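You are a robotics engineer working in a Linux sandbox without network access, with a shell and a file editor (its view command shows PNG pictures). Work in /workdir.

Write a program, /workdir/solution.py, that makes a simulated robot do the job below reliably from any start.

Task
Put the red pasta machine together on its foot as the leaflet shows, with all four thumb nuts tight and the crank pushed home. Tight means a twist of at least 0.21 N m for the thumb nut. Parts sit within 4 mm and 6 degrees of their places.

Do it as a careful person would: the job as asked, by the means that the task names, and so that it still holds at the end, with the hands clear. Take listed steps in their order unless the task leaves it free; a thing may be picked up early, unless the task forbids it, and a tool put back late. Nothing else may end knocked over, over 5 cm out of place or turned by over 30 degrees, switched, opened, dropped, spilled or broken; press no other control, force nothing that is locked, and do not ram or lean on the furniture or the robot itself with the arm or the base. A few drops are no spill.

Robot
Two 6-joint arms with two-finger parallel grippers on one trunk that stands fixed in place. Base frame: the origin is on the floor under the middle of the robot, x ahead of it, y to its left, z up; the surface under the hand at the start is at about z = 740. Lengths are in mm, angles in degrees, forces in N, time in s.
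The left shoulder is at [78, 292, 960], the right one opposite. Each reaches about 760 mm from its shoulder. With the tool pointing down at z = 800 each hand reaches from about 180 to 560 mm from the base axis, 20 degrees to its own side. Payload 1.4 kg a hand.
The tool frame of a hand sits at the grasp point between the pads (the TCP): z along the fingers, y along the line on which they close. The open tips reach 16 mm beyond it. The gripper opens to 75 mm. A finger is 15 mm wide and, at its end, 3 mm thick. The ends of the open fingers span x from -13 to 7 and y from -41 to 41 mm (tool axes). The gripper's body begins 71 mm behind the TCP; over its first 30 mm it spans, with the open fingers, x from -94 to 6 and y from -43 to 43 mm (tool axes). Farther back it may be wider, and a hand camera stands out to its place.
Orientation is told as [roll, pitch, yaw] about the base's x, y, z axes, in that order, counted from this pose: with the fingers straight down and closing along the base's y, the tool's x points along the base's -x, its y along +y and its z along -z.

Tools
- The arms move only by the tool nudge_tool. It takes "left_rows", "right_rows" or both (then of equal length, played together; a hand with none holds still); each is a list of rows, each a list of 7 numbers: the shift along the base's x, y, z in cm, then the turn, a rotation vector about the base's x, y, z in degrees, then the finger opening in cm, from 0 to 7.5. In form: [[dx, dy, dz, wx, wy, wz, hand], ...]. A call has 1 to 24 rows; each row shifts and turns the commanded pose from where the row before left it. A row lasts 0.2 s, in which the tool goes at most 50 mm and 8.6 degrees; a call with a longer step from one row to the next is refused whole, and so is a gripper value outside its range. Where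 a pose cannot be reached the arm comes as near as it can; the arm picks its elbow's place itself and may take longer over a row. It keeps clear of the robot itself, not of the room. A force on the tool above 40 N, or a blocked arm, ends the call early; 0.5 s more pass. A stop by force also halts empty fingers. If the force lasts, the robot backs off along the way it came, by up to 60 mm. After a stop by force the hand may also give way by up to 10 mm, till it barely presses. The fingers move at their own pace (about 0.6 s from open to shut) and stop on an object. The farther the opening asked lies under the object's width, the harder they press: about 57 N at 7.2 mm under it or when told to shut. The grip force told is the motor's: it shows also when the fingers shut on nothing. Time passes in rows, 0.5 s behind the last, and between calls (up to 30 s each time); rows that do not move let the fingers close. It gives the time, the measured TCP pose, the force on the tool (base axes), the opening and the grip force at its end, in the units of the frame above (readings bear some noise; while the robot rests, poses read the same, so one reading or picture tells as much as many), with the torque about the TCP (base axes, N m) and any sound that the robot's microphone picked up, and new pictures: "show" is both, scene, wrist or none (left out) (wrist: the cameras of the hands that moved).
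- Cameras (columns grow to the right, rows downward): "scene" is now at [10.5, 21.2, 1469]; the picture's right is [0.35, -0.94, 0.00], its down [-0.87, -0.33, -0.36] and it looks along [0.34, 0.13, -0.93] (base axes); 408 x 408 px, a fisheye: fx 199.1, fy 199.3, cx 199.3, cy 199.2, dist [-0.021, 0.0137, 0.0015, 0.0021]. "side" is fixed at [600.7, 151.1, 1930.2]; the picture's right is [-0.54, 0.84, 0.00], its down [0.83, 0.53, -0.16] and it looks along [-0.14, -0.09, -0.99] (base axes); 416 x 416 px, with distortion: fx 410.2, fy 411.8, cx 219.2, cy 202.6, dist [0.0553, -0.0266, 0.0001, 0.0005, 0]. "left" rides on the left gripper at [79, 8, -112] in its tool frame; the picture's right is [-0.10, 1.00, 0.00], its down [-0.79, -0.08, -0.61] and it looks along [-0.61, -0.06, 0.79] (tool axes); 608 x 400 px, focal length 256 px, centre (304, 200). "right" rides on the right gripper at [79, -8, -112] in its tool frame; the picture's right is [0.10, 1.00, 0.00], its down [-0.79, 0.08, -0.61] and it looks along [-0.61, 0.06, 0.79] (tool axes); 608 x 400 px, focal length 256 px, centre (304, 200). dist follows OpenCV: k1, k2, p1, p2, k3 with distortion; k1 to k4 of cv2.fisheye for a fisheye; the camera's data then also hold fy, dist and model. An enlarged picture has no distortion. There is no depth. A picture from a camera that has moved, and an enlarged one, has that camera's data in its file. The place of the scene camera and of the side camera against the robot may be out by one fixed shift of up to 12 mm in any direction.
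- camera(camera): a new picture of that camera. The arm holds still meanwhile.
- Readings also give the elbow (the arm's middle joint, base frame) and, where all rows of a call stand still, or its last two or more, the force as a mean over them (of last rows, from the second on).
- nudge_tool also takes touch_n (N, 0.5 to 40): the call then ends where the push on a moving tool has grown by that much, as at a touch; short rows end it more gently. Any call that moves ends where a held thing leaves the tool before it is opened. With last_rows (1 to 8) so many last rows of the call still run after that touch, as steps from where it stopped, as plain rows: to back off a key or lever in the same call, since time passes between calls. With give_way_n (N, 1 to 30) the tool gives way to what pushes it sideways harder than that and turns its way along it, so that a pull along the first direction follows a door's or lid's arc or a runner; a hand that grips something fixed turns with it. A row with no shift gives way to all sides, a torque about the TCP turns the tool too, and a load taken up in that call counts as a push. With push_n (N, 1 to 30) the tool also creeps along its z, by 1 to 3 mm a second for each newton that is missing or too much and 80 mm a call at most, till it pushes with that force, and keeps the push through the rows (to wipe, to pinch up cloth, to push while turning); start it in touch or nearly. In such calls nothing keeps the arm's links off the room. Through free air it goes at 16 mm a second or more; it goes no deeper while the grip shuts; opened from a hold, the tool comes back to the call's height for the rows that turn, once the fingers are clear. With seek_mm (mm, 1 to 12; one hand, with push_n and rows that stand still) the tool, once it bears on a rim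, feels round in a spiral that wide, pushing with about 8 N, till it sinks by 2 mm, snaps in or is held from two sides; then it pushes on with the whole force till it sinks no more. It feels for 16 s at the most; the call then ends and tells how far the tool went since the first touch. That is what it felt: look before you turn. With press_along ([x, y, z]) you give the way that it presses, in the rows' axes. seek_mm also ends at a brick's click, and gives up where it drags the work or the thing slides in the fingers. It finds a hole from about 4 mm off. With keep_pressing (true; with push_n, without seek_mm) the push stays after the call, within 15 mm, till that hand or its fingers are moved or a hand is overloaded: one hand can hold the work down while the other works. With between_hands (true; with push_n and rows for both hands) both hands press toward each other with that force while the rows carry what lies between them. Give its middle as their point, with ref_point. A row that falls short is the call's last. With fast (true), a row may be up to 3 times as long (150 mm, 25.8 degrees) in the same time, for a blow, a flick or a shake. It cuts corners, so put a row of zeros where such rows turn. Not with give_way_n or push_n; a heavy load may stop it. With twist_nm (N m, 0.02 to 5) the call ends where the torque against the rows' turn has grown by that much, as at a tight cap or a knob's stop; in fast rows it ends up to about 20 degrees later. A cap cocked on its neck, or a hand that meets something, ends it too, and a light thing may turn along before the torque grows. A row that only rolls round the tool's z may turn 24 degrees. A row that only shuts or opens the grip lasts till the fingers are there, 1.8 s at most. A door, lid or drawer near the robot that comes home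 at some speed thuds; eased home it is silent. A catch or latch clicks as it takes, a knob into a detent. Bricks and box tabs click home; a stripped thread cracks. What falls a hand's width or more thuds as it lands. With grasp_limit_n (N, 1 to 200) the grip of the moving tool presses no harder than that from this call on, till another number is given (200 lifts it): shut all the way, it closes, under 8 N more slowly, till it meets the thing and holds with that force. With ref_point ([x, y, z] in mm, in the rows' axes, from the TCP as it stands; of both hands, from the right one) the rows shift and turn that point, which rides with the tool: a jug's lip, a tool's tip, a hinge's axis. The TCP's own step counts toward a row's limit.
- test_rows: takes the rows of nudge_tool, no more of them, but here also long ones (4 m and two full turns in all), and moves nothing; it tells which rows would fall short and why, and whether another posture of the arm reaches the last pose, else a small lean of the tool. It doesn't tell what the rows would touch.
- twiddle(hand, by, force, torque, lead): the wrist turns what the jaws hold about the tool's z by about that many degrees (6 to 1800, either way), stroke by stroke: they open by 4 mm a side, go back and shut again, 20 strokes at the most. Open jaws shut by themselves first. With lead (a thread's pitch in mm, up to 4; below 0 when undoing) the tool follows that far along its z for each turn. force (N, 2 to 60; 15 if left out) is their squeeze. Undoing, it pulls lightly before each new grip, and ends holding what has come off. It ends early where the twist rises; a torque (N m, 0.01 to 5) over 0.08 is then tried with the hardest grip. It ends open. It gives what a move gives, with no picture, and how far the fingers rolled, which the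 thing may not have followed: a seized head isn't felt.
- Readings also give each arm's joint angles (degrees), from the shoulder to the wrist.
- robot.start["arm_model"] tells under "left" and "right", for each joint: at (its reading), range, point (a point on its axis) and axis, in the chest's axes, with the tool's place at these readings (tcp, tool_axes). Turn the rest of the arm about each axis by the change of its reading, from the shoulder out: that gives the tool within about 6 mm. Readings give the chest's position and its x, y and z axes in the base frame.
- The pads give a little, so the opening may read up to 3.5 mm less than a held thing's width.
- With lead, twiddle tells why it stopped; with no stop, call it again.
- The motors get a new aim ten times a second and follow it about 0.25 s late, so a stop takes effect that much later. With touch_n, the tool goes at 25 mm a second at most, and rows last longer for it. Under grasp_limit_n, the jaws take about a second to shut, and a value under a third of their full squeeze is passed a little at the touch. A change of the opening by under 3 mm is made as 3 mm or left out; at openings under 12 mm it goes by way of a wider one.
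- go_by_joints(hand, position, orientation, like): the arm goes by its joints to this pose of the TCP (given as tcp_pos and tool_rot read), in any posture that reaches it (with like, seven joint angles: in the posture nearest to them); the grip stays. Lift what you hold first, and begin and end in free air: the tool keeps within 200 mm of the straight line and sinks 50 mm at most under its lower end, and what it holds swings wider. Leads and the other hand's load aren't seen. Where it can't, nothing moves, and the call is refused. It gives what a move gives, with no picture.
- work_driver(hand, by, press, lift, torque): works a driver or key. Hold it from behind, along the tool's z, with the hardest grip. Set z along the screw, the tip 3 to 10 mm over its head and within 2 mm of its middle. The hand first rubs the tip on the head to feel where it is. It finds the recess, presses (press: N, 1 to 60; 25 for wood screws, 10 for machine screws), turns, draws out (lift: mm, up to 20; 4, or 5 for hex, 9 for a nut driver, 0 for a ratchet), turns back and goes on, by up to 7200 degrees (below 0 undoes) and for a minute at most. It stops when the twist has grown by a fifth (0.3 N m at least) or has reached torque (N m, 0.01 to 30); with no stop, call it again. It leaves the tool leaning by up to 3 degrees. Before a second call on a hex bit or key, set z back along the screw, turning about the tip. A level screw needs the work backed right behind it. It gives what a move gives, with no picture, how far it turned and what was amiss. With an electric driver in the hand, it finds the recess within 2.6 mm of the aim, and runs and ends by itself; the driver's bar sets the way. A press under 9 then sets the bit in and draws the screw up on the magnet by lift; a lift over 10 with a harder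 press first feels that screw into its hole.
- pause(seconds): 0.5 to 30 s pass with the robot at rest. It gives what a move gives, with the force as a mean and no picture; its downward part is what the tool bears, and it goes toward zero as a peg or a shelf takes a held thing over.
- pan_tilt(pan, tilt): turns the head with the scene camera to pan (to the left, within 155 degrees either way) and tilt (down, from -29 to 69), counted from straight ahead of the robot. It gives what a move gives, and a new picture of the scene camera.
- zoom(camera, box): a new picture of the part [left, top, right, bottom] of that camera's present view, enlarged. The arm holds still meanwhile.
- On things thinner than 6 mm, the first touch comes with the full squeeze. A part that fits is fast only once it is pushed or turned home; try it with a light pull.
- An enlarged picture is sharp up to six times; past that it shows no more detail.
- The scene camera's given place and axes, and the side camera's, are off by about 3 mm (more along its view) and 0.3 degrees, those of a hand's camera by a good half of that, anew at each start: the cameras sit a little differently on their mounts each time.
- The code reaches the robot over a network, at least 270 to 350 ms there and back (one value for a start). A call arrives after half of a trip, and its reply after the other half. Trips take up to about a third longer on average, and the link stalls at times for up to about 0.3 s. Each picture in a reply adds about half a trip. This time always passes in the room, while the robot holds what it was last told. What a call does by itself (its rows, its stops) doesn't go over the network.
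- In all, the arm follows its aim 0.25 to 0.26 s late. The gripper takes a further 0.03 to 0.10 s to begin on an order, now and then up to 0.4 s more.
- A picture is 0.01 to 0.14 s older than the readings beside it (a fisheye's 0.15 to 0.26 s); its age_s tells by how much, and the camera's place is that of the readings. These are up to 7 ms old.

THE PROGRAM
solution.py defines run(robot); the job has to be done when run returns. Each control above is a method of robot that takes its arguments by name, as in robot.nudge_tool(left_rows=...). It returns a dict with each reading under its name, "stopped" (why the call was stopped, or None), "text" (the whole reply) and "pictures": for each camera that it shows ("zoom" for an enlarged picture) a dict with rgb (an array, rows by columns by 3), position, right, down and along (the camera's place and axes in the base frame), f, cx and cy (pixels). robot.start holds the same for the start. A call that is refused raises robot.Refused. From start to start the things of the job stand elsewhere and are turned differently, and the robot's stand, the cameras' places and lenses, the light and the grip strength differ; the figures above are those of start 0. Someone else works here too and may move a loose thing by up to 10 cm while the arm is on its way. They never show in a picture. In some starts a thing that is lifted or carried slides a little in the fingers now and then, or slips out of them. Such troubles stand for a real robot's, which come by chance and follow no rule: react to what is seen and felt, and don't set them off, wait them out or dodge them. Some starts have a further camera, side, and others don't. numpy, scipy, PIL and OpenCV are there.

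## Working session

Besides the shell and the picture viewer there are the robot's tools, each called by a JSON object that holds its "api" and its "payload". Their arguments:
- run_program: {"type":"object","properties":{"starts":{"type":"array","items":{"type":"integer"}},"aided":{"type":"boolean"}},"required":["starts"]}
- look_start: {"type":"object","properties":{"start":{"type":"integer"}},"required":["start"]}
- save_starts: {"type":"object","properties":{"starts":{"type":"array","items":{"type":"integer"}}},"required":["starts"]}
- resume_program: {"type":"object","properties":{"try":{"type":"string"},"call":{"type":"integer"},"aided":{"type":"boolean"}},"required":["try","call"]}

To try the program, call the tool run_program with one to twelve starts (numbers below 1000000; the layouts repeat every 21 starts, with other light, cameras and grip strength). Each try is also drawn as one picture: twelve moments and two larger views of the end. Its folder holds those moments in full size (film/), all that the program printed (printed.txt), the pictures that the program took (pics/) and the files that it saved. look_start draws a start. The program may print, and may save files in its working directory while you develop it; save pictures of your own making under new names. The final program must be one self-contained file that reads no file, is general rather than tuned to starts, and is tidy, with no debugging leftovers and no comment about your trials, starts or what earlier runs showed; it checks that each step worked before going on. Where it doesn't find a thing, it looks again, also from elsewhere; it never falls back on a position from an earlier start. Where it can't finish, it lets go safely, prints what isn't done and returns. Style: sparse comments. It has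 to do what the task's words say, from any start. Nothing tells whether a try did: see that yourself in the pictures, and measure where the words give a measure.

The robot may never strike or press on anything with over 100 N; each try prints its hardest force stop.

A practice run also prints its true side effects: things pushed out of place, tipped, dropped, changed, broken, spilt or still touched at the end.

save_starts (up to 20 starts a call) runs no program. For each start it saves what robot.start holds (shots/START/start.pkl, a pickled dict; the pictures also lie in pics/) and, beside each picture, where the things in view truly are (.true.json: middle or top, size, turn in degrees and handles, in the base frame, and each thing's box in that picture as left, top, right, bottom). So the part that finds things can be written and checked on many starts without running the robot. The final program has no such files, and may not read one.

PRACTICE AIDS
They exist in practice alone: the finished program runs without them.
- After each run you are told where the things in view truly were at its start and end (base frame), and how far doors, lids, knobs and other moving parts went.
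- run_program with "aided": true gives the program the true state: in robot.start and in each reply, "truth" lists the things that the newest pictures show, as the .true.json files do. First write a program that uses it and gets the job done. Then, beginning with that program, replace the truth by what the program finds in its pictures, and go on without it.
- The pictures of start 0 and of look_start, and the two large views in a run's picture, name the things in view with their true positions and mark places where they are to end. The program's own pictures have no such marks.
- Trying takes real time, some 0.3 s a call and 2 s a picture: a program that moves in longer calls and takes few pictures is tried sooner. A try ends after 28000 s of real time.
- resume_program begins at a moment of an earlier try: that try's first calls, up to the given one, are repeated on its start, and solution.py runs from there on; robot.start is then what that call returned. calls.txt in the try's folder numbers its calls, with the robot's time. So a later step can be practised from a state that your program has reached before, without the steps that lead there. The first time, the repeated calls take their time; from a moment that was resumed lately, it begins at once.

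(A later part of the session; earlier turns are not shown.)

```bash
cd /workdir; cat src/f_bench.py
```

```text
# ---------------------------------------------------------------- what stands on the table

FRAMES = ('dial frame', 'crank frame')
PARTS = {'dial frame': 1, 'crank frame': 1, 'chute': 1, 'scraper': 2, 'bearing': 4, 'roller': 2, 'yoke': 2, 'nut': 4,
         'hopper': 1, 'crank': 1}
MAIN_MATERIAL = {'dial frame': RED, 'crank frame': RED, 'yoke': RED, 'bearing': BRASS, 'scraper': BLUE, 'crank': WOOD,
                 'chute': PALE, 'hopper': PALE, 'roller': PALE, 'nut': BLACK}
# After how many degrees about the upright a part looks the same again.
PERIOD = {'scraper': 180, 'bearing': 180, 'roller': 180, 'yoke': 180, 'hopper': 180, 'nut': 30}
# The ways a part can lie, the usual one first.
FRAME_RESTS = [EYE, rx(90), rx(-70), rx(180), ry(90)]
RESTS = {'dial frame': FRAME_RESTS, 'crank frame': FRAME_RESTS, 'chute': [EYE, ry(90), ry(206)],
         'scraper': [EYE, ry(90), ry(180)], 'bearing': [EYE, rx(90), ry(90), rx(180)], 'roller': [EYE],
         'yoke': [EYE, rx(90), rx(168)], 'nut': [EYE, rx(180), rx(90)], 'hopper': [EYE, rx(180), ry(70)],
         'crank': [ry(-90), ry(90)]}


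def nearest_rest(thing):
    return max(RESTS[thing.kind], key=lambda rest: rest[2] @ thing.place[2, :3])


def levelled(thing):
    """The turn of a part that lies flat about as this one does."""
    rest = nearest_rest(thing)
    return rz(yaw_of(thing.place[:3, :3] @ rest.T)) @ rest


class Sighting:
    def __init__(self, view, kind, place, fit):
        area, agreement, self.shown, _ = view.match(SHAPES[kind], [place], 0)[0]
        self.kind, self.place, self.fit, self.quality, self.agreement = kind, place, fit, fit.quality, agreement
        self.score, self.outline = area * fit.quality, fit.count * (fit.quality - 0.55) / view.scale(fit.centre)
        self.good = agreement > 0.2 and fit.quality > 0.52 and agreement + fit.quality > 0.95 and self.shown > 0.12


class Bench:
    """The table, the walls beside it and the things on it."""

    def __init__(self):
        self.things, self.fixtures, self.walls, self.table = [], {}, [], None

    @property
    def foot(self):
        return self.fixtures['foot']

    def bodies(self, but=()):
        return [t.body() for t in [*self.fixtures.values(), *self.things] if t not in but]

    def missing(self):
        kinds = [t.kind for t in self.things]
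        short = [kind for kind, count in PARTS.items() if kinds.count(kind) < count]
        return list(dict.fromkeys([*FRAMES, *short])) if set(short) & set(FRAMES) else short

    def on_table(self, points, margin=0.0):
        place, half = self.table
        return (np.abs(apply(inv(place), points)[..., :2]) < half - margin).all(-1)

    def floor(self, points):
        """The height of what a thing would rest on, under each point."""
        if 'rack' not in self.fixtures:
            return np.full(points.shape[:-1], TABLE_Z)
        board = SHAPES['rack'].pieces[0].high
        return TABLE_Z + board[2] * (np.abs(apply(inv(self.fixtures['rack'].place), points)) < board)[..., :2].all(-1)

    def rested(self, shape, turn, at, rock=False):
        """The pose of a shape that rests with its middle above a point; with rock, it tips along its length."""
        places = []
        for tip in np.arange(-14, 15, 1.0) if rock else [0]:
            tipped = rot(unit(np.cross(UP, turn[:, 1])) * tip) @ turn
            place = pose(tipped, np.r_[at[:2], 0] - tipped @ shape.middle)
            points = apply(place, shape.at if rock else shape.corners)
            lift = np.max((self.floor(points) if rock else TABLE_Z) - points[:, 2])
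            places.append((lift, shifted(place, lift * UP)))
        return min(places, key=lambda p: p[0])[1]

    def near_rack(self, shape, place):
        return self.floor(apply(place, shape.at[::4])).max() > TABLE_Z

    def slid(self, view, shape, place, shift):
        """The place moved over the table so that it shifts by so many pixels."""
        middle = apply(place, shape.middle)
        return shifted(place, view.ground(view.pixels(middle) + shift, middle[2]) - middle)

    def sight(self, view, kind, place, screens, sway=0.0):
        """Settles a guess at a part on the picture's edges and rates it; sway is the camera's doubt in height."""
        shape = SHAPES[kind]
        middle = apply(place, shape.middle)
        raised = shifted(place, view.ground(view.pixels(middle), middle[2] + 8) - middle)
        loose = kind in ('scraper', 'roller') and self.near_rack(shape, raised)
        place = raised if loose else place
        first, tilt = int(np.clip(4 * view.scale(place[:3, 3]), 6, 14)), 0.3 + sway / 2
        for _ in range(1 + loose):
            if loose:
                level = rot(np.cross(UP, place[:3, 1]) * np.degrees(place[2, 1])) @ place[:3, :3]
                pixel = view.pixels(apply(place, shape.middle))
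                for _ in range(2):
                    place = self.rested(shape, level, view.ground(pixel, apply(place, shape.middle)[2]), True)
            doubt = spread(rz(yaw_of(place)), 6, 6, 0.3 + sway * (1 + loose), tilt + 3 * loose,
                           tilt + 10 * loose * (kind == 'scraper'), 8)
            fit = view.fit([(shape, place)], doubt, screens, reaches=(first, first * 2 // 3, 4))
            place = fit.motion @ place
        return Sighting(view, kind, place, fit)

    def settle(self, view, kind, place, screens, doubt):
        """The same for a part whose place is known within some mm in any direction."""
        first = int(np.clip(1.5 * doubt * view.scale(place[:3, 3]), 6, 16))
        tilt = 0.4 * doubt + 4 * (kind == 'scraper')
        covariance = spread(rz(yaw_of(place)), doubt, doubt, doubt, 0.4 * doubt, tilt, doubt)
        fit = view.fit([(SHAPES[kind], place)], covariance, screens, reaches=(first, first * 2 // 3, 5, 4))
        return Sighting(view, kind, fit.motion @ place, fit)

    def search(self, view, kind, turns, pixel, reach, screens, sway=0.0, tries=3):
        """The best sightings of a part in one of these turns, near a pixel."""
        shape = SHAPES[kind]
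        height = apply(self.rested(shape, turns[0], UP), shape.middle)[2]
        places = [self.rested(shape, turn, view.ground(pixel, height)) for turn in turns]
        ranked = sorted(zip(view.match(shape, places, reach), places), key=lambda r: -r[0][0])
        chosen = []
        for (area, agreement, _, shift), place in ranked:
            if len(chosen) < tries and area > 0.6 * ranked[0][0][0] and agreement > 0.15 and all(
                    norm(offset(place, other)[3:]) > 20 for other, _ in chosen):
                chosen.append((place, self.slid(view, shape, place, shift)))
        return [self.sight(view, kind, place, screens, sway) for _, place in chosen]

    def turns(self, kind, rest):
        step = min(30.0, 420 / SHAPES[kind].radius)
        period = PERIOD.get(kind, 360) if rest[2, 2] ** 2 > 0.99 else 360
        return [rz(yaw) @ rest for yaw in np.linspace(0, period, int(period / step), endpoint=False)]

    def prepare(self, view, screens):
        """Sets a picture up for finding parts: only the table counts, and not what is known on it."""
        view.classify()
        y, x = np.mgrid[:view.size[1]:4, :view.size[0]:4]
        within = self.on_table(view.ground(np.dstack([x, y]), TABLE_Z + 4), 2)
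        within = cv2.resize(np.uint8(within), tuple(view.size), interpolation=cv2.INTER_NEAREST)
        view.hidden |= (within == 0) & (view.like[RED] < 0) & (view.like[BLUE] < 0)
        view.hide([body for body in screens if body[0] is not SHAPES['rack']])
        if 'rack' in self.fixtures:
            board = np.zeros_like(view.hidden)
            view.paint(board, self.fixtures['rack'].body(), 1)
            view.like[WOOD][cv2.dilate(board, np.ones((5, 5), np.uint8)) > 0] = 0

    def discover(self, view, screens=(), sway=0.0, fallen=False):
        """Adds the missing parts that a picture shows; with fallen, also those that lie in another way."""
        screens = list(screens)
        self.prepare(view, self.bodies() + screens)
        found = []
        for material in dict.fromkeys(MAIN_MATERIAL.values()):
            spent = np.zeros_like(view.hidden)
            for _ in range(14):
                kinds = [k for k in self.missing() if MAIN_MATERIAL[k] == material]
                mask = np.uint8((view.like[material] > 0.2) & (view.hidden + spent == 0))
                count, labels, stats, centres = cv2.connectedComponentsWithStats(
                    cv2.morphologyEx(mask, cv2.MORPH_OPEN, np.ones((3, 3), np.uint8)))
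                if count < 2 or not kinds:
                    break
                blob = 1 + np.argmax(stats[1:, cv2.CC_STAT_AREA])
                if stats[blob, cv2.CC_STAT_AREA] < 40 * view.scale(view.ground(centres[blob])) ** 2:
                    break
                sightings = [s for kind in kinds for rest in RESTS[kind][:None if fallen else 1]
                             for s in self.search(view, kind, self.turns(kind, rest), centres[blob],
                                                  0.7 * SHAPES[kind].radius + 5, self.bodies() + screens, sway)]
                if globals().get('DEBUG'): print(material, view.ground(centres[blob]), stats[blob, 4], [(s.kind, round(s.agreement, 2), round(s.quality, 2), round(s.shown, 2), round(s.score)) for s in sightings])  # DEBUG
                sightings = [s for s in sightings if s.good and self.room_for(s)]
                if sightings:
                    best = max(sightings, key=lambda s: s.score)
                    found.append(Thing(best.kind, best.place))
                    found[-1].sighting = best
                    self.things.append(found[-1])
                    view.hide([found[-1].body()])
                    view.hidden |= cv2.dilate(view.hidden, np.ones((7, 7), np.uint8)) & (labels == blob)
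                else:
                    spent[labels == blob] = 1
        if any(t.kind in FRAMES for t in found):
            self.tell_frames_apart(view, [t for t in found if t.kind in FRAMES], screens)
        return found

    def room_for(self, sighting):
        points = apply(sighting.place, SHAPES[sighting.kind].at[::3])
        others = [body for body in self.bodies() if body[0] is not SHAPES['rack']]
        return self.on_table(points.mean(0)) and all(np.mean(s.distance(apply(inv(p), points)) < -2) < 0.2 for s, p in others)

    def find_fixture(self, view, kind, near, reach, yaws):
        shape = SHAPES[kind]
        for _ in range(2):
            places = [self.rested(shape, rz(yaw), near) for yaw in yaws]
            (_, agreement, _, shift), place = max(zip(view.match(shape, places, reach), places), key=lambda r: r[0][0])
            place, reach = self.slid(view, shape, place, shift), 30
            near = apply(place, shape.middle)
        free = 10 if kind == 'foot' else 0.5
        fit = view.fit([(shape, place)], spread(EYE, 10, 10, free, 0.3, 0.3, 4), self.bodies(), reaches=(14, 9, 6, 4, 4))
        if agreement > 0.2 and fit.quality > 0.35:
            self.fixtures[kind] = Thing(kind, fit.motion @ place)
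            self.fixtures[kind].sighting = (agreement, fit.quality)

    def find_table(self, view):
        green = cv2.morphologyEx(np.uint8(view.like[GREEN] > 0.6), cv2.MORPH_OPEN, np.ones((9, 9), np.uint8))
        _, labels, stats, _ = cv2.connectedComponentsWithStats(green)
        y, x = np.nonzero(labels == 1 + np.argmax(stats[1:, cv2.CC_STAT_AREA]))
        points = view.ground(np.c_[x, y][::7])
        centre, _, yaw = cv2.minAreaRect(np.float32(points[:, :2]))
        place = pose(rz((yaw + 45) % 90 - 45), (*centre, TABLE_Z))
        half = np.abs(apply(inv(place), points))[:, :2].max(0)
        self.table = place, half
        self.walls = [(place[:3, i], place[:3, i] @ place[:3, 3] + half[i]) for i in (0, 1)]

    def survey(self, view):
        """Reads the first picture of the whole table. The foot's known height sets the camera right."""
        self.find_table(view.classify())
        self.prepare(view, [])
        self.find_fixture(view, 'foot', self.table[0][:3, 3], 300, np.arange(-30, 31, 3))
        if 'foot' not in self.fixtures:
            raise Trouble('the foot is not in sight')
        level = pose(rz(yaw_of(self.foot.place)), (*self.foot.place[:2, 3], TABLE_Z + FOOT_HEIGHT))
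        view.place, self.foot.place = level @ inv(self.foot.place) @ view.place, level
        self.find_table(view)
        for kind, yaws in (('leaflet', np.arange(-20, 21, 2)), ('rack', np.arange(-45, 46, 3))):
            view.hide(self.bodies())
            self.find_fixture(view, kind, self.table[0][:3, 3] + (200 * (kind == 'leaflet'), 0, 0), 450, yaws)
        self.discover(view)

    def tell_frames_apart(self, view, frames, screens):
        """The two side frames differ only in their boss, which may face away; the evidence adds up over pictures."""
        self.prepare(view, [*self.bodies(frames), *screens])
        for frame in frames:
            others, rating = [*self.bodies([frame]), *screens], lambda s: s.score + 6 * s.outline
            dial, hub = (max((self.settle(view, kind, frame.place @ pose(rz(a)), others, 2) for a in (0, 180)), key=rating)
                         for kind in FRAMES)
            log('     frames', [(round(s.score), round(s.outline), round(yaw_of(s.place))) for s in (dial, hub)])  # DEBUG
            if dial.good or hub.good:
                frame.like_dial += (rating(dial) - rating(hub)) * view.scale(frame.middle())
                frame.place = max(dial, hub, key=rating).place
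        both = sorted((t for t in self.things if t.kind in FRAMES), key=lambda t: -t.like_dial)
        if len(both) == 2 and not any(t.fitted for t in both):
            for frame, kind in zip(both, FRAMES):
                frame.become(kind, frame.place)
        elif len(both) == 2:
            fitted, loose = sorted(both, key=lambda t: not t.fitted)
            loose.become(FRAMES[1 - FRAMES.index(fitted.kind)], loose.place)
```

```bash
cd /workdir; cat src/g_plan.py
```

```text
# ---------------------------------------------------------------- grasps

PINCH = np.array([-1.0, 0.0, 9.0])
X, Y, Z = EYE


def finger_balls():
    """Balls that fill a finger: centre, radius and the margin to keep."""
    balls = []
    for z in (14.5, 11.5, 8, 4, -1, -7, -14, -23, -34, -46, -58):
        far, inner, outer = (np.interp(-z, -FINGER[:, 0], FINGER[:, i]) for i in (1, 2, 3))
        r = (outer - inner) / 2
        count = int((FINGER_EDGE - far - 2 * r) / (1.6 * r + 2)) + 2
        balls += [(x, inner + r, z, r, 0.04 * (14.5 - z)) for x in np.linspace(far + r, FINGER_EDGE - r, count)]
    return np.array(balls)


FINGER_BALLS = finger_balls()
# Link, centre and radius with the margin to keep.
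ARM_BALLS = np.array([(6, x, y, -77, 17) for x in np.linspace(-83, -5, 5) for y in np.linspace(-34, 34, 5)]
                     + [(6, -44, 0, z, 36) for z in (-105, -130, -155)] + [(6, -84, 0, -95, 20), (6, 85, 0, -120, 24)]
                     + [(6, x, 0, -122, 13) for x in (0, 18, 36, 54)]
                     + [(4, 0, 0, 0, 46), (3, 70, 0, -74, 50), (3, 60, 0, -30, 48), (3, 0, 0, 0, 50), (2, 0, 0, 0, 55)]
                     + [(2, x, 0, 60, 48) for x in (40, 90, 140, 190)] + [(1, 0, 0, z, 52) for z in (80, 140, 200)], float)


def carried(places, points):
    """Points as each of an array of poses carries them."""
    return np.einsum('nij,kj->nki', places[:, :3, :3], points, optimize=True) + places[:, None, :3, 3]


def finger_centres(tools, widths):
    sides = [carried(tools, FINGER_BALLS[:, :3] * (1, s, 1)) + (s * widths / 2 * tools[:, :3, 1].T).T[:, None] for s in BOTH]
    return np.concatenate(sides, 1)


def sites(kind):
    """Where a part can be pinched: point, closing axis, width, cost, and whether that serves only to fetch it."""
    def signed(*values):
        return sorted({s * v for v in values for s in BOTH})

    def askew(points, axis, thickness):
        return [(p, rz(a) @ axis, thickness / np.cos(np.radians(a)) + 24 * np.tan(np.radians(abs(a))), abs(a) / 4, True)
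                for p in points for a in signed(22, 42)]

    def around(point, axis, width, cost, step=15, rough=False):
        return [(point, rot(axis * a) @ X, width, cost, rough) for a in range(0, 180, step)]

    if kind in FRAMES:
        return ([((x, 0, z), Y, 22, abs(x) / 12 + (z > 50), abs(x) > 35) for x in signed(0, 16, 30, 47) for z in (54, 47)]
                + [((x, 0, 31), Y, 22, 4, True) for x in signed(47)] + askew([(x, 0, 53) for x in signed(44)], Y, 22)
                + [((0, 19, 30), X, 32 if kind == 'dial frame' else 22, 5, True), ((0, -2, 31), Z, 62, 5, False)])
    if kind == 'chute':
        return ([((0, y, z), X, 52, abs(y) / 12 + z - 9, abs(y) > 45) for y in signed(0, 20, 40, 58) for z in (8, 9.5, 11)]
                + askew([(0, y, 11) for y in signed(62)], X, 46))
    if kind == 'scraper':
        return ([((0, y, z), X, 4, abs(y) / 20 + z / 3 - 3, abs(y) > 50) for y in signed(0, 20, 40, 66) for z in (10, 12)]
                + askew([(0, y, 11) for y in signed(68)], X, 4)
                + [((x, y, 7.5), Z, 15, 5, False) for x in signed(3) for y in signed(0, 40)])
    if kind == 'bearing':
        return ([((x, 0, z), Y, 14, 1.5 * (x == 0) + z / 4 - 5, False) for x in signed(0, 6.5) for z in (21, 24)]
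                + [((0, 0, z), X, 23, 2, False) for z in (12, 22)] + [((0, 0, 6), Y, 14, 2, False), ((0, 0, 15), Z, 30, 4, True)])
    if kind == 'roller':
        return [s for y in signed(0, 14, 35, 62) for s in around((0, y, 0), Y, 25, abs(y) / 7, 12, abs(y) > 20)]
    if kind == 'yoke':
        return ([((x, 0, 24.5), Y, 22, abs(x) / 12, abs(x) > 35) for x in signed(0, 16, 30, 47)]
                + askew([(x, 0, 23) for x in signed(44)], Y, 22) + [((x, 0, 26.4), Z, 11, 5, False) for x in signed(14)])
    if kind == 'nut':
        return (around((0, 0, 12), Z, 27.5, 0) + [((0, 0, 8.5), Z, 17, 3, True)]
                + [((0, 0, 12), rz(a) @ ry(22) @ X, 30.5, 7, True) for a in range(0, 360, 20)])
    if kind == 'hopper':
        return ([((0, y, z), Y, 3.2, 1, False) for y in signed(69.4) for z in (23, 27)]
                + [((0, y, 32), X, 56.6, 1 + abs(y) / 20, False) for y in signed(0, 25, 50)]
                + [((s * 24.3, y, 27), ry(s * 19.8) @ X, 2.5, 3 + abs(y) / 25, False) for s in BOTH for y in signed(0, 40)])
    return (around((0, -8, 0), Y, 20, 0) + around((0, -30, -58.4), Y, 19.2, 3)
            + [((0, -7.5, z), Y, 4.7, 2, False) for z in (-20, -32)])


class Grasps:
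    """Tool poses in a part's frame that pinch it without touching it elsewhere."""

    def __init__(self, kind):
        rows = []
        for point, axis, width, cost, rough in sites(kind):
            first = unit(np.cross(axis, Z if abs(axis[2]) < 0.999 else Y))
            backs = (0,) if kind == 'chute' else (0, 3)
            for along, y, back in itertools.product([rot(axis * a) @ first for a in range(0, 360, 9)], (axis, -axis), backs):
                turn = np.c_[np.cross(y, along), y, along]
                rows.append((pose(turn, point - turn @ PINCH - back * along), width, cost + back / 2, rough))
        tools, widths, costs, rough = map(np.array, zip(*rows))
        free = (SHAPES[kind].distance(finger_centres(tools, widths + 4)) > np.tile(FINGER_BALLS[:, 3], 2) + 0.3).all(1)
        near = ARM_BALLS[ARM_BALLS[:, 0] == 6]
        free &= (SHAPES[kind].distance(carried(tools, near[:, 1:4])) > near[:, 4]).all(1)
        self.tools, self.widths, self.costs, self.rough = tools[free], widths[free], costs[free], rough[free]


def way_out(tools):
    """The steepest way up that keeps the fingers in their planes."""
    y = tools[..., :3, 1]
    return unit(UP - y * y[..., 2:] - 0.05 * tools[..., :3, 2])


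def raised(tools, by):
    tools = tools.copy()
    tools[..., :3, 3] += by
    return tools


# ---------------------------------------------------------------- planning

ROOMY, HOVER, OTHER_ARM = 10.0, 45.0, 265.0
PARK = np.array([-8.0, -25, 108, 75, 90, 0])
ALOFT = np.array([-6.0, -25, 100, 25, 90, 0])


class Target:
    """A pose to bring a part to, from so far along a direction."""

    def __init__(self, place, cost=0.0, entry=30.0, way=UP, seat=None, turned=False):
        self.place, self.cost, self.entry, self.way = place, cost, entry, way
        self.seat, self.final, self.turned = seat, seat is not None, turned


class Move:
    def __init__(self, arm, grip, width, gap, target, cost, rough):
        self.arm, self.grip, self.width, self.gap, self.target = arm, grip, width, gap, target
        self.cost, self.rough = cost, rough


def stroke_costs(wrist, reached):
    """The cost of a short stroke from each of the evenly turned poses along the last axis, going clockwise."""
    free, steps = reached, 0
    for k in range(1, 11):
        free = free & np.roll(reached & (np.abs(wrist - np.roll(wrist, -1, -1)) < 60), k, -1)
        steps = steps + free
    return np.where(steps >= 3, 0.6 * (10 - steps), np.inf)


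class Planner:
    def __init__(self, bench, arms):
        self.bench, self.arms, self.known = bench, arms, {}

    def grasps(self, kind):
            self.known[kind] = Grasps(kind)
        return self.known[kind]

    def clearance(self, centres, radii, but=(), cap=ROOMY, table=True):
        """The least gap, up to cap, between each row of balls and the room."""
        points, radii = centres.reshape(-1, 3), np.broadcast_to(radii, centres.shape[:2]).ravel()
        above = points[:, 2] - TABLE_Z - radii
        gaps = np.minimum(cap, above + np.minimum(3, 3 * above + 2)) if table else np.full(len(points), float(cap))
        for normal, level in self.bench.walls:
            gaps = np.minimum(gaps, level - 5 - points @ normal - radii)
        x, y, z = points.T.copy()
        for shape, place in self.bench.bodies(but) + [(TRUNK, np.eye(4))]:
            corners = apply(place, shape.corners)
            low, high, reach = corners.min(0), corners.max(0), radii + cap
            i = np.flatnonzero((z - reach < high[2]) & (y - reach < high[1]) & (y + reach > low[1]))
            i = i[(x[i] - reach[i] < high[0]) & (x[i] + reach[i] > low[0])]
            local = apply(inv(place), points[i])
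            for piece in shape.pieces if len(i) else []:
                j = np.flatnonzero(np.maximum(piece.low - local, local - piece.high).max(1) < reach[i])
                gaps[i[j]] = np.minimum(gaps[i[j]], piece.distance(local[j]) - radii[i[j]])
        return gaps.reshape(centres.shape[:2]).min(1)

    def arm_clearance(self, arm, q, widths, but=(), cap=ROOMY, load=None):
        """The same for an arm in each of the postures q, its fingers at each of the widths, with a load in its hand."""
        links = arm.links(q)
        centres = [carried(links[k], ARM_BALLS[ARM_BALLS[:, 0] == k, 1:4]) for k in (6, 4, 3, 2, 1)]
        centres += [finger_centres(links[6], w + np.zeros(len(q))) for w in widths]
        radii = np.r_[ARM_BALLS[:, 4], np.tile(FINGER_BALLS[:, 3] + FINGER_BALLS[:, 4], 2 * len(widths))]
        if load is not None:
            centres, radii = centres + [carried(links[6], load)], np.r_[radii, np.full(len(load), 2.0)]
        centres = np.concatenate(centres, 1)
        return np.minimum(self.clearance(centres, radii, but, cap), (centres[..., 1] * arm.side - radii).min(1) + OTHER_ARM)

    def route(self, arm, goal, opening):
        """The corners of a way through joint space that keeps clear of the room."""
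        held = [arm.held] if arm.held else []
        load = apply(arm.in_hand, arm.held.shape.at[::len(arm.held.shape.at) // 90]) if held else None
        widths, nodes = {arm.width, max(opening, arm.width)}, [arm.q, goal]
        for q in nodes[:2]:
            tool = arm.tool(q)
            back = unit((arm.tool(PARK)[:3, 3] - tool[:3, 3]) * (1, 1, 0))
            options = [arm.joints(shifted(tool, up * UP + pull * back)) for up, pull in ((45, 0), (100, 15), (160, 70))]
            options += [q - (0, a, 0, 0, 0, 0) for a in (7, 18)] + [np.r_[q[0], PARK[1:k], q[k:]] for k in (4, 6)]
            nodes += [option for option in options if slack(option) > 2]
        nodes = np.array(nodes + [PARK])
        ends = arm.tool(nodes[:2])[:, :3, 3]
        rooms = self.arm_clearance(arm, nodes[:2], widths, held, 28, load)
        costs = norm((nodes[:, None] - nodes) * (8, 8, 7, 6, 5, 5), axis=2) / 40 + 3
        checked = set()
        while True:
            before, way = dijkstra(costs, indices=1, return_predecessors=True)[1], [0]
            while way[-1] != 1:
                way.append(before[way[-1]])
            fresh = {tuple(sorted(edge)) for edge in zip(way, way[1:])} - checked
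            if not fresh:
                return nodes[way[1:]]
            for a, b in fresh:
                path = np.array(arm.sweep(nodes[a], nodes[b], 14))
                away = norm(arm.tool(path)[:, None, :3, 3] - ends, axis=2)
                lack = (rooms - 2 + 0.25 * away).min(1).clip(None, 28) - self.arm_clearance(arm, path, widths, held, 28, load)
                costs[a, b] = costs[b, a] = costs[a, b] + 3 * lack.max().clip(0)
            checked |= fresh

    def strain(self, arm, tools, away, elbow=30, least=2.5):
        """Postures for tool poses, and how awkward they are there and a way off; inf out of reach."""
        q, off = arm.joints(tools), arm.joints(raised(tools, away))
        spare = np.minimum(slack(q), slack(off) + 1)
        with np.errstate(invalid='ignore'):
            cost = ((14 - spare).clip(0) / 3 + (50 - q[..., 2]).clip(0) / 10 + (np.abs(q[..., 4] - 90) / 50) ** 4
                    + (np.degrees(np.arccos(-tools[..., 2, 2].clip(-1, 1))) / 36) ** 2)
            return q, np.where((spare > least) & (np.abs(q[..., 4] - 90) < 76) & (q[..., 2] > elbow), cost, np.inf)

    def picks(self, arm, thing, place, among):
        """The cost of each of these grasps on a part at a place, and how far the fingers may stand off it."""
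        grasps = self.grasps(thing.kind)
        tools, widths = place @ grasps.tools[among], grasps.widths[among]
        q, cost = self.strain(arm, tools, HOVER * way_out(tools))
        gaps, i = np.zeros(len(among)), np.flatnonzero(np.isfinite(cost))
        if len(i):
            room = self.arm_clearance(arm, q[i], [widths[i], widths[i] + 6], [thing], 6)
            cost[i] += np.where(room > 0.5, 5 / room.clip(0.5), np.inf)
            i = i[room > 0.5]
            gaps[i] = 3
        if len(i):
            tips = finger_centres(tools[i], np.minimum(widths[i] + 18, 75))
            wide = self.clearance(tips, np.tile(FINGER_BALLS[:, 3], 2), [thing], 3, False) > 2.5
            gaps[i[wide]], cost[i[~wide]] = 9, cost[i[~wide]] + 2
        return cost + grasps.costs[among], gaps

    def best_drop(self, arm, thing, grips, widths, costs, targets, limit=np.inf, leeway=0.0):
        """The cheapest pair of a grip and a target at which the hand has room: cost and the two indices."""
        places, away = np.array([t.place for t in targets]), np.array([t.way * t.entry for t in targets])
        q, cost = self.strain(arm, places[None] @ grips[:, None], away, 46 - 8 * leeway, 4.5 - 1.5 * leeway)
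        if targets[0].turned:
            cost = cost + stroke_costs(q[..., 5], np.isfinite(cost))
        cost = (cost + costs[:, None] + [t.cost for t in targets]).ravel()
        order, best = np.argsort(cost)[:6000], (limit, None, None)
        for start in range(0, len(order), 200):
            i = order[start:start + 200]
            i = i[cost[i] + 0.8 < best[0]]
            if not len(i):
                break
            g = i // len(targets)
            room = self.arm_clearance(arm, q.reshape(-1, 6)[i], [widths[g], widths[g] + 5], [thing], 6) + leeway
            total = cost[i] + np.where(room > 0.3, 5 / room.clip(0.3), np.inf)
            if total.min() < best[0]:
                best = (total.min(), *divmod(i[np.argmin(total)], len(targets)))
        return best

    def pickable(self, thing, arms=None):
        """Per arm, the grasps that it can take on a part where it lies: indices, costs and finger gaps."""
        grasps, options = self.grasps(thing.kind), {}
        among = np.flatnonzero((thing.place @ grasps.tools)[:, 2, 2] < -0.1)
        for arm in arms or self.arms:
            cost, gaps = self.picks(arm, thing, thing.place, among)
            cost += thing.shunned(arm, grasps.tools[among])
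            i = np.argsort(cost)[:np.isfinite(cost).sum()]
            if len(i):
                options[arm] = among[i], cost[i], gaps[i]
        return options

    def best_move(self, thing, options, targets, most=2000):
        grasps, best = self.grasps(thing.kind), None
        for arm, (among, costs, gaps) in options.items():
            i = np.flatnonzero(~(grasps.rough[among] & targets[0].final))[:most]
            if len(i):
                cost, g, t = self.best_drop(arm, thing, grasps.tools[among[i]], grasps.widths[among[i]], costs[i], targets,
                                            best.cost if best else np.inf)
                if g is not None:
                    k = among[i[g]]
                    best = Move(arm, grasps.tools[k], grasps.widths[k], gaps[i[g]], targets[t], cost, grasps.rough[k])
        return best

    def spots(self, thing, rests, count=140):
        """Free places on the table's near part to set a part down at."""
        shape, yaws = thing.shape, range(0, 360, 30)
        turned = np.array([self.bench.rested(shape, rz(a) @ r, np.zeros(3)) for r in rests for a in yaws])
        grid = np.mgrid[280:500:25, -500:501:25, :1].reshape(3, -1).T
        places = np.concatenate([raised(turned, at) for at in grid[self.bench.on_table(grid, 35)]])
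        points = carried(places, shape.at[::len(shape.at) // 40])
        room = np.where(self.bench.on_table(points, 15).all(1), self.clearance(points, 0, [thing], 45, False), 0)
        room[(self.bench.floor(points) > TABLE_Z).any(1)] = 0
        places, room = places[room > 14], room[room > 14]
        chosen = np.argsort(-room - 35 * RANDOM.random(len(room)))
        return [Target(places[i], 60 / room[i]) for i in chosen[:count * 4]]

    def finishing_costs(self, thing, goals, spots):
        """What it would cost to take a part from each spot to its goal, going by reach alone at the spot."""
        grasps, places = self.grasps(thing.kind), np.array([s.place for s in spots])
        best = np.full(len(spots), np.inf)
        for arm in self.arms:
            among = np.flatnonzero(~grasps.rough)
            costs = np.full(len(among), np.inf)
            for goal in goals:
                q, cost = self.strain(arm, goal.place @ grasps.tools[among], goal.way * goal.entry, 48, 5)
                cost += goal.cost + grasps.costs[among]
                i = np.argsort(cost)[:min(np.isfinite(cost).sum(), 2400 // len(goals))]
                if len(i):
                    room = self.arm_clearance(arm, q[i], [grasps.widths[among[i]] + 5], [thing], 6)
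                    costs[i] = np.minimum(costs[i], cost[i] + np.where(room > 0.3, 5 / room.clip(0.3), np.inf))
            i = np.argsort(costs)[:min(np.isfinite(costs).sum(), 150)]
            if len(i):
                tools = places[:, None] @ grasps.tools[among[i]]
                low = carried(tools.reshape(-1, 4, 4), LOWEST)[..., 2].min(1).reshape(tools.shape[:2]) < TABLE_Z + 0.7
                best = np.minimum(best, (self.strain(arm, tools, HOVER * UP)[1] + costs[i] + np.where(low, np.inf, 0)).min(1))
        return best

    def waystations(self, thing, goals):
        """Spots to set a part down at, each with what it would still cost from there."""
        nearest = nearest_rest(thing)
        spots = self.spots(thing, [RESTS[thing.kind][0]] + [nearest] * (nearest is not RESTS[thing.kind][0]))
        left = self.finishing_costs(thing, goals, spots) if spots else np.array([])
        good = np.array([s.place for s, cost in zip(spots, left) if np.isfinite(cost)])
        for spot, cost in zip(spots, left):
            if np.isinf(cost):
                apart = (3 - np.einsum('nij,ij->n', good[:, :3, :3], spot.place[:3, :3])
                         + norm(good[:, :3, 3] - spot.place[:3, 3], axis=1) / 150).min() if len(good) else 0
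                cost = 25 + 3 * apart
            spot.cost += cost
        return spots

    def stroke(self, nut):
        """The arm and the tool poses of the longest stroke that turns a nut clockwise on its stud."""
        best = (0, None, None)
        for arm, tilt in itertools.product(self.arms, range(-54, 55, 9)):
            turns = [rz(a) @ ry(tilt) @ DOWN for a in range(0, -720, -6)]
            tools = np.array([pose(turn, apply(nut.place, (0, 0, 12)) - turn @ PINCH) for turn in turns])
            q, cost = self.strain(arm, tools, -10 * UP, 38, 5)
            free = np.isfinite(cost)
            if free.any():
                free[free] = self.arm_clearance(arm, q[free], [28, 48], [nut], 6) > 0.5
            first = 0
            for i in np.flatnonzero(free):
                first = first if i and free[i - 1] and np.abs(q[i] - q[i - 1]).max() < 25 else i
                start = max(first, i - 32)
                worth = (i - start) / (1 + cost[start:i + 1].mean() / 12)
                best = max(best, (worth, arm, tools[start:i + 1]), key=lambda b: b[0])
        if not best[0]:
            raise Trouble('the nut cannot be turned')
        return best[1:]

    def prod(self, thing, point, way):
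        """The arm and the tool pose with which shut fingers best push at a point."""
        turns = [rz(a) @ ry(b) @ rz(c) @ DOWN for a in range(0, 360, 15) for b in range(-90, -29, 10) for c in range(0, 360, 15)]
        tools = np.array([pose(turn, point - 16 * turn[:, 2]) for turn in turns if turn[:, 2] @ way > 0.7])
        best = (np.inf, None, None)
        for arm in self.arms:
            q, cost = self.strain(arm, tools, -30 * way, 40, 8)
            i = np.flatnonzero(np.isfinite(cost))
            if len(i):
                wrist = np.array([np.abs(torques(arm.side, q[k], point, np.r_[way, 0, 0, 0])[3:]).max() for k in i])
                room = self.arm_clearance(arm, q[i], [0], [thing], 12)
                cost = cost[i] / 3 + 100 * wrist + np.where(room > 3, 20 / room.clip(3), np.inf)
                best = min(best, (cost.min(), arm, tools[i[np.argmin(cost)]]), key=lambda b: b[0])
        if best[1] is None:
            raise Trouble(f'the {thing.kind} cannot be pushed')
        return best[1:]

    def plan(self, thing, goals):
        """The next move for a part: to its goal or, where that is out of reach or awkward, to a better place."""
        options = self.pickable(thing)
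        direct = self.best_move(thing, options, goals)
        if not options or direct and direct.cost < 13 + 6 * thing.moves:
            return direct
        spots = self.waystations(thing, goals)
        detour = self.best_move(thing, options, spots, 120) if spots else None
        return detour if not direct or detour and detour.cost < direct.cost + 3 - 6 * thing.moves else direct


RANDOM = np.random.default_rng(1)
# The corners of the hand that can be lowest.
LOWEST = np.array([(6, 0, 16), (-6, 0, 16), (-25, 0, -5), (-65, 0, -38), (-100, 0, -62), (110, 0, -105)], float)


# ---------------------------------------------------------------- the leaflet's steps

# Per part: how far from its seat it meets narrow places, with how much it feels along x and y at each,
# and how closely it has to be aimed at the first.
GATES = {'dial frame': ({105: (1, 1)}, (1.2, 1.2, 1, 2, 2, 1.5)), 'crank frame': ({105: (1, 1)}, (1.2, 1.2, 1, 2, 2, 1.5)),
         'chute': ({62: (0.4, 1), 4: (1, 0.4)}, (2, 1.0, 1, 2.5, 3, 1.2)),
         'scraper': ({28: (1, 0.4), 18: (0.4, 1)}, (1.2, 1.2, 1, 0.8, 4, 0.45)),
         'bearing': ({10: (1, 1)}, (1.0, 1.0, 1, 2.5, 2.5, 1.5)),
         'roller': ({18: (1, 0.6), 6.4: (0.4, 1)}, (1.3, 1.0, 1, 1.5, 8, 0.8)),
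         'yoke': ({43: (1, 1)}, (1.2, 1.2, 1, 2, 2, 1.5)), 'nut': ({11: (1, 1)}, (0.8, 0.8, 1, 2.5, 2.5, 20)),
         'hopper': ({9: (1, 1)}, (1.3, 1.3, 1, 1.5, 3, 0.9)), 'crank': ({21.4: (1, 1)}, (1.2, 1, 1.2, 2, 10, 2))}


def lead_ins(kind):
    """Ways into a close fit, told at its gate: the pose to land in, then stages of pose, sideways wrench and rows.

    Held askew, the part dips a corner in, and is pushed along till the walls line it up."""
    def dipped(turn, corner, at):
        return pose(turn, at - turn @ corner)

    ways = []
    for a, b in itertools.product(BOTH, BOTH):
        if kind == 'bearing':
            first = dipped(ry(4.5 * a) @ rx(-6.5 * b), (11.5 * a, 7 * b, 0), (9.9 * a, 5.4 * b, -1.3))
            push = np.array([2.4 * a, 2.4 * b, 0, 0, 0, 0])
            ways.append((first, [(shifted(first, (2 * a, 2 * b, -2.5)), push, 9), (pose(EYE, -5 * UP), push / 2, 5)]))
        if kind == 'scraper':
            first = dipped(rz(-0.75 * a * b) @ rx(-1.2 * b) @ ry(12 * a), (2 * a, 78 * b, 0), (0.2 * a, 78 * b, -0.5))
            level, push = dipped(ry(12 * a), (2 * a, 0, 0), (2.5 * a, 0, -3)), np.array([3.0 * a, 0, 0, 0, 0, 0])
            ways.append((first, [(shifted(first, (2 * a, 0, -2.5)), push, 7), (level, push + (0, 0, 0, 0, 0, 0.3 * a * b), 7),
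                                 (pose(EYE, -5 * UP), push / 3, 4)]))
    return ways


def goals_for(kind, seat):
    """The poses in which a part sits right, or from which it drops or swings into its seat."""
    entry = max(GATES[kind][0]) + 14
    if kind == 'crank':
        return [Target(seat @ pose(ry(a)), abs(a) / 8, entry, -seat[:3, 1], seat @ pose(ry(a))) for a in range(-100, 101, 10)]
    turns = [rz(a) for a in range(0, 360, 15 if kind == 'nut' else PERIOD.get(kind, 360))]
    if kind == 'roller':
        turns = [turn @ ry(a) for turn in turns for a in range(-60, 61, 12)]
    drops = {'chute': (0, 2, 4, 6), 'roller': (0, 6, 12)}.get(kind, (0,))
    return [Target(seat @ pose(turn, drop * UP), drop / 3, entry - drop, UP, seat @ pose(turn), kind == 'nut')
            for turn in turns for drop in drops]


STEPS = [[('dial frame', (0, STUD_Y, 0), 0), ('crank frame', (0, -STUD_Y, 0), 180)],
         [('chute', (0, 0, 0), 0)],
         [('scraper', (a * ROLLER_X, 0, 34), 0) for a in (1, -1)],
         [('bearing', (a * ROLLER_X, b * STUD_Y, 52), 0) for a in (1, -1) for b in BOTH],
         [('roller', (a * ROLLER_X, 0, 68.1), 0) for a in (1, -1)],
         [('yoke', (0, b * STUD_Y, FRAME_TOP), 0) for b in BOTH],
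         [('nut', (a * STUD_X, b * STUD_Y, YOKE_TOP), 0) for a in (1, -1) for b in BOTH],
         [('hopper', (0, 0, YOKE_TOP), 0)],
         [('crank', (0, -110, 30), 0)]]
```

```bash
cd /workdir; cat src/h_eyes.py src/j_job.py
```

```text
# ---------------------------------------------------------------- looking

class Eyes:
    """Takes pictures and reads from them where the arms, the machine and the parts are."""

    def __init__(self, robot, bench):
        self.robot, self.bench, self.head_shift = robot, bench, np.eye(4)

    def overview(self):
        """The whole table through the head camera, enlarged piece by piece."""
        whole = self.robot.pan_tilt(pan=0, tilt=55)['pictures']['scene']
        pixels = to_pixels(whole, [(x, y, TABLE_Z) for x in (215, 500, 870) for y in (-700, 0, 700)])
        low, high, tile = pixels.min(0), pixels.max(0), whole['rgb'].shape[1] / 5
        xs, ys = (np.linspace(a, b - tile, int(np.ceil((b - a) / (0.9 * tile) - 0.1))) for a, b in zip(low, high))
        tiles = [self.robot.zoom(camera='scene', box=[*map(float, (x, y, x + tile, y + tile))])['pictures']['zoom']
                 for x in xs for y in ys]
        return View(stitched(whole, tiles), picture_place(whole))

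    def survey(self):
        view = self.overview()
        told = view.place
        self.bench.survey(view)
        self.head_shift = view.place @ inv(told)

    def look(self, arm, points=None, margin=12.0):
        """A picture from a hand's camera, enlarged to the points if there are any."""
        size = arm.lens.size
        low, high = np.zeros(2), size
        if points is not None:
            arm.lens.place = arm.camera()
            pixels, margin = arm.lens.pixels(points), margin * arm.lens.scale(points.mean(0))
            low, high = (pixels.min(0) - margin).clip(0, size), (pixels.max(0) + margin).clip(0, size)
        span = size * np.clip(((high - low) / size).max(), 0.2, 1)
        low = ((low + high - span) / 2).clip(0, size - span)
        picture = self.robot.zoom(camera=arm.name, box=[*map(float, low), *map(float, low + span)])['pictures']['zoom']
        arm.note_picture(picture)
        return View(picture, arm.camera())

    def machine(self):
        return [self.bench.foot.body()] + [t.body() for t in self.bench.things if t.fitted]

    def loose(self, arm):
        return [t.body() for t in self.bench.things if not t.fitted] + arm.gripper()

    def anchor(self, arm, view):
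        """Sets the arm's error right by the machine in a picture; tells whether that worked."""
        bodies, screens, start = self.machine(), self.loose(arm), np.eye(4)
        shape, place = bodies[0]
        centre = apply(place, shape.middle)
        doubt = 4 * arm.doubt(centre) + spread(EYE, 1, 1, 1, 0.3, 0.3, 0.3)
        off = np.sqrt(np.trace(doubt[:3, :3])) / 2
        if off > 6:
            view.classify().hide(arm.gripper())
            start = view.locate(shape, place, 4 * off, (-24, -12, 0, 12, 24), (-8, -4, 0, 4, 8)) @ inv(place)
            screens = arm.gripper()
        first = int(np.clip(2.5 * off * view.scale(centre), 7, 16))
        fit = view.fit(bodies, doubt, screens, start, (first,) * (1 + (off > 6)) + (first * 2 // 3, 5, 4))
        self.note(view, 'anchor', fit, bodies, screens)  # DEBUG
        if fit.quality < 0.4 or fit.count < 150:
            return False
        arm.learn(lambda error: arm.camera(error=error), inv(fit.motion) @ view.place, centre, fit.information)
        view.place = inv(fit.motion) @ view.place
        return True

    def gauge_fingers(self, arm, view):
        """Learns how the camera sits on the hand from the fingers in its picture."""
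        place_of = lambda error: nudged(arm.mount, error[9:15])
        view.place, fingers = place_of(arm.error), arm.gripper(np.eye(4))[:2]
        fit = view.fit(fingers, spread(EYE, 2.5, 2.5, 2.5, 0.25, 0.25, 0.25), reaches=(16, 12, 8, 5, 4))
        self.note(view, 'fingers', fit, fingers, [])  # DEBUG
        if fit.quality > 0.3:
            arm.learn(place_of, inv(fit.motion) @ view.place, fit.centre, fit.information, (0.6, 0.5))

    def level(self, arm, view, thing, fit):
        """A part that lies flat on the table tells how high and how upright the camera is."""
        flat = self.bench.rested(thing.shape, levelled(thing), thing.middle())
        off = offset(flat, thing.place)
        if norm(off[3:]) < 4 and abs(off[2]) < 14 and not self.bench.near_rack(thing.shape, thing.place):
            planar = fit.information[:, [0, 1, 5]]
            information = fit.information - planar @ np.linalg.solve(planar[[0, 1, 5]] + 1e-4 * EYE, planar.T)
            seen = flat @ inv(thing.place) @ view.place
            arm.learn(lambda error: arm.camera(error=error), seen, thing.middle(), information, (1.2, 0.8))
            thing.place, view.place = arm.camera() @ inv(view.place) @ thing.place, arm.camera()

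    def spot(self, arm, thing, doubt):
        """Finds a loose part afresh within some mm of where it was; tells whether it is there."""
        view = self.look(arm, apply(thing.place, thing.shape.corners), 12 + 2 * doubt)
        screens = self.bench.bodies([thing]) + arm.gripper()
        self.bench.prepare(view, screens)
        starts = [thing.place]
        for reach, step in ((4.5, 0), (2, 1), (1.5, 0.6), (1, 0.3))[:4 if doubt > 3 else 2]:
            steps = np.unique([-step * doubt, 0, step * doubt])
            starts.append(view.locate(thing.shape, starts[-1], reach * doubt, steps, steps))
        seen = max((self.bench.settle(view, thing.kind, start, screens, doubt) for start in starts), key=lambda s: s.score)
        self.note_sighting(view, thing, [seen], screens)  # DEBUG
        if seen.good:
            thing.place = seen.place
            if doubt > 3:
                self.level(arm, view, thing, seen.fit)
                if thing.kind in FRAMES:
                    self.bench.tell_frames_apart(view, [thing], arm.gripper())
        return seen.good

    def gauge_load(self, arm, view, slip=1.0):
        """Measures how the part sits in the hand; tells whether it was seen there."""
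        thing, tool = arm.held, view.place @ inv(arm.camera()) @ arm.tool()
        screens, pinch = arm.gripper(tool) + self.bench.bodies([thing]), apply(tool, PINCH)
        first = int(np.clip(3 * slip * view.scale(pinch), 6, 18))

        def fitted(slide, turn):
            place = nudged(tool @ arm.in_hand, np.r_[tool[:3, :3] @ slide, turn * tool[:3, 1]], pinch)
            reach = lever(apply(place, thing.shape.middle) - pinch)
            doubt = reach @ spread(tool, 2.5 * slip, 1.2, 2.5 * slip, 1.5, 4 * slip, 1.5) @ reach.T
            fit = view.fit([(thing.shape, place)], doubt, screens, reaches=(first, first * 2 // 3, 5, 4))
            return fit, fit.motion @ place

        fit, place = fitted((0, 0, 0), 0)
        if fit.quality < 0.66:
            others = [fitted((0, 0, 0), s * a) for a in (5, 10, 16, 24, 33, 45, 60) for s in BOTH]
            others += [fitted((x, 0, z), 0) for x in (-8, -4, 0, 4, 8) for z in (-4, 0, 4, 8)]
            other = max(others, key=lambda o: o[0].quality * (o[0].count > 0.6 * fit.count))
            fit, place = other if other[0].quality > max(0.5, fit.quality + 0.1) else (fit, place)
        self.note(view, 'load', Fit(place @ inv(tool @ arm.in_hand), apply(tool @ arm.in_hand, thing.shape.middle), 0, fit.quality, fit.count), [(thing.shape, tool @ arm.in_hand)], screens)  # DEBUG
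        if fit.quality < 0.4:
            return False
        arm.in_hand = inv(arm.tool()) @ place
        arm.carry()
        return True

    def check_seat(self, arm, thing, seat):
        """Looks at a part that has been let go; tells whether it sits as it should."""
        thing.place, thing.fitted = seat, True
        view = self.look(arm, apply(seat, thing.shape.corners), 40)
        self.anchor(arm, view)
        screens = self.bench.bodies([thing]) + arm.gripper()
        fit = view.fit([thing.body()], spread(EYE, 1, 1, 1.5, 1, 1, 1), screens, reaches=(10, 7, 4))
        self.note(view, 'seat', fit, [thing.body()], screens)  # DEBUG
        thing.fitted = fit.quality > 0.45 and norm(fit.twist[:3]) < 3.5 and norm(fit.twist[3:]) < 4
        if not thing.fitted:
            thing.place = fit.motion @ seat
        return thing.fitted

    def gauge_nut(self, arm, nut):
        """Measures how high a nut stands on its stud."""
        view = self.look(arm, apply(nut.place, nut.shape.corners), 28)
        self.anchor(arm, view)
        screens = self.bench.bodies([nut]) + arm.gripper()
        fits = [view.fit([nut.body()], spread(EYE, 0.6, 0.6, 2.5, 0.7, 0.7, 10), screens, shifted(np.eye(4), z * UP), (8, 5, 4))
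                for z in (0, -1.5)]
        fit = max(fits, key=lambda f: f.quality)
        self.note(view, 'nut', fit, [nut.body()], screens)  # DEBUG
        if fit.quality < 0.33:
            raise Lost(nut)
        nut.place = shifted(nut.place, fit.twist[2] * UP)

    def gauge_crank(self, arm, crank, seat):
        """Measures how far the crank stands out and how it hangs."""
        view = self.look(arm, apply(seat, crank.shape.corners), 40)
        self.anchor(arm, view)
        screens = self.bench.bodies([crank]) + arm.gripper()
        places = [seat @ pose(ry(a), (0, -out, 0)) for a in range(-30, 31, 6) for out in (0, 4, 8)]
        fits = [view.fit([(crank.shape, p)], spread(seat, 2, 2.5, 0.6, 1, 4, 1), screens, reaches=(10, 6, 4)) for p in places]
        fit, place = max(zip(fits, places), key=lambda r: r[0].quality)
        self.note(view, 'crank', fit, [(crank.shape, place)], screens)  # DEBUG
        crank.place = fit.motion @ place
        log('   crank', offset(inv(seat) @ crank.place, np.eye(4)), true_of('crank', seat[:3, 3]))  # DEBUG

    def review(self, view, screens, sway=0.0):
        """Forgets the loose parts that a picture doesn't show where they were, and looks for the missing ones."""
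        bench = self.bench
        for thing in [t for t in bench.things if not t.fitted]:
            others = bench.bodies([thing]) + screens
            if view.inside(view.pixels(thing.middle()), 20):
                bench.prepare(view, others)
                seen = bench.settle(view, thing.kind, thing.place, others, 3)
                if seen.shown > 0.5 and not seen.good:
                    log('   forgot', thing.kind, thing.middle(), seen.agreement, seen.quality)  # DEBUG
                    bench.things.remove(thing)
        for fallen in (False, True):
            if bench.missing():
                found = bench.discover(view, screens, sway, fallen)
                log('   found', [(t.kind, t.middle()) for t in found], 'missing', bench.missing())  # DEBUG
        overlay(view, 'review', [(bench.bodies(), (255, 255, 0))], screens)  # DEBUG

    def look_over(self):
        view = self.overview()
        fit = view.fit(self.machine(), spread(EYE, 10, 10, 10, 0.4, 0.4, 0.4), reaches=(6, 4, 4),
                       start=inv(self.head_shift))
        view.place = inv(fit.motion) @ view.place
        self.review(view, [])


# ---------------------------------------------------------------- the job

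class Job:
    def __init__(self, robot):
        self.bench, self.arms = Bench(), [Arm(robot, name) for name in SIDES]
        self.eyes, self.planner = Eyes(robot, self.bench), Planner(self.bench, self.arms)
        self.hands = Hands(self.arms, self.bench, self.eyes, self.planner)
        self.to_do, self.placed = [slot for step in STEPS for slot in step], None

    def begin(self):
        for arm in self.arms:
            lifted = np.r_[0.7 * arm.q[0], PARK[1:]]
            arm.follow(arm.sweep(arm.q, lifted) + arm.sweep(lifted, ALOFT))
            arm.parked = True
        self.eyes.survey()

    def mount(self, kind, seat):
        """One go at bringing a part of this kind to its seat or nearer to it; gives the part if it is seated."""
        goals = goals_for(kind, seat)
        plans = [(self.planner.plan(t, goals), t) for t in self.bench.things if t.kind == kind and not t.fitted]
        plans = [plan for plan in plans if plan[0]]
        if not plans:
            raise Trouble(f'no {kind} can be reached')
        move, thing = min(plans, key=lambda plan: plan[0].cost)
        arm = move.arm
        log('== %s %s from' % (kind, arm.name), thing.middle(), 'to', move.target.place[:3, 3], 'cost %.1f final %d rough %d gap %d' % (move.cost, move.target.final, move.rough, move.gap), 'lean', lean(thing.place @ move.grip), lean(move.target.place @ move.grip), 'pinch', apply(move.grip, PINCH), move.grip[:3, 1])  # DEBUG
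        self.hands.pick(thing, move)
        grip = inv(arm.in_hand)[None], np.array([arm.width + 2]), np.zeros(1)
        index = self.planner.best_drop(arm, thing, *grip, goals, leeway=2)[2] if move.target.final else None
        if index is None:
            spots = [move.target] * (not move.target.final) or self.planner.waystations(thing, goals)
            index = self.planner.best_drop(arm, thing, *grip, spots, leeway=2)[2]
            self.hands.set_down(arm, spots[index or 0])
            return None
        target = goals[index]
        log('   goal', offset(target.place, seat), 'lean', lean(target.place @ grip[0][0]))  # DEBUG
        self.hands.insert(arm, target)
        self.hands.let_go(arm, self.hands.release_opening(arm))
        if kind in ('nut', 'crank'):
            thing.fitted = True
        elif not self.eyes.check_seat(arm, thing, target.seat):
            raise Trouble(f'the {kind} does not sit right')
        return thing

    def step(self, kind, at, yaw):
        """One go at a step of the leaflet; tells whether it is done."""
        seat = self.bench.foot.place @ pose(rz(yaw), at)
        if not self.placed:
            self.placed = self.mount(kind, seat)
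            if self.placed and kind in ('nut', 'crank'): self.checkpoint()  # DEBUG
        if not self.placed:
            return False
        if kind == 'nut':
            self.hands.screw_down(self.placed, seat)
        if kind == 'crank':
            self.hands.push_home(self.placed, seat)
        self.placed = None
        return True

    def search(self):
        for arm in self.arms:
            if np.abs(arm.q - ALOFT).max() > 12:
                self.hands.travel(arm, ALOFT)
        self.eyes.look_over()

    def recover(self, trouble):
        """Brings the hands back to being empty and in free air."""
        for arm in self.arms:
            thing = arm.held
            if thing and (isinstance(trouble, Slipped) or arm.width < 1):
                self.bench.things.remove(thing)
                self.hands.let_go(arm, max(arm.opening, 30))
            elif thing:
                self.hands.put_back(arm)
        if isinstance(trouble, Lost):
            self.bench.things.remove(trouble.thing)
            self.placed = None

    def work(self):
        trouble = None
        for _ in range(120):
            if not self.to_do:
                break
            try:
                if trouble:
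                    self.recover(trouble)
                trouble = None
                self.checkpoint()  # DEBUG
                if self.bench.missing():
                    self.search()
                if self.step(*self.to_do[0]):
                    self.to_do.pop(0)
            except Trouble as error:
                trouble = error
                log('TROUBLE', error)  # DEBUG
                self.troubles = getattr(self, 'troubles', 0) + 1  # DEBUG
                if self.troubles > SETUP.get('troubles', 4): raise  # DEBUG
```

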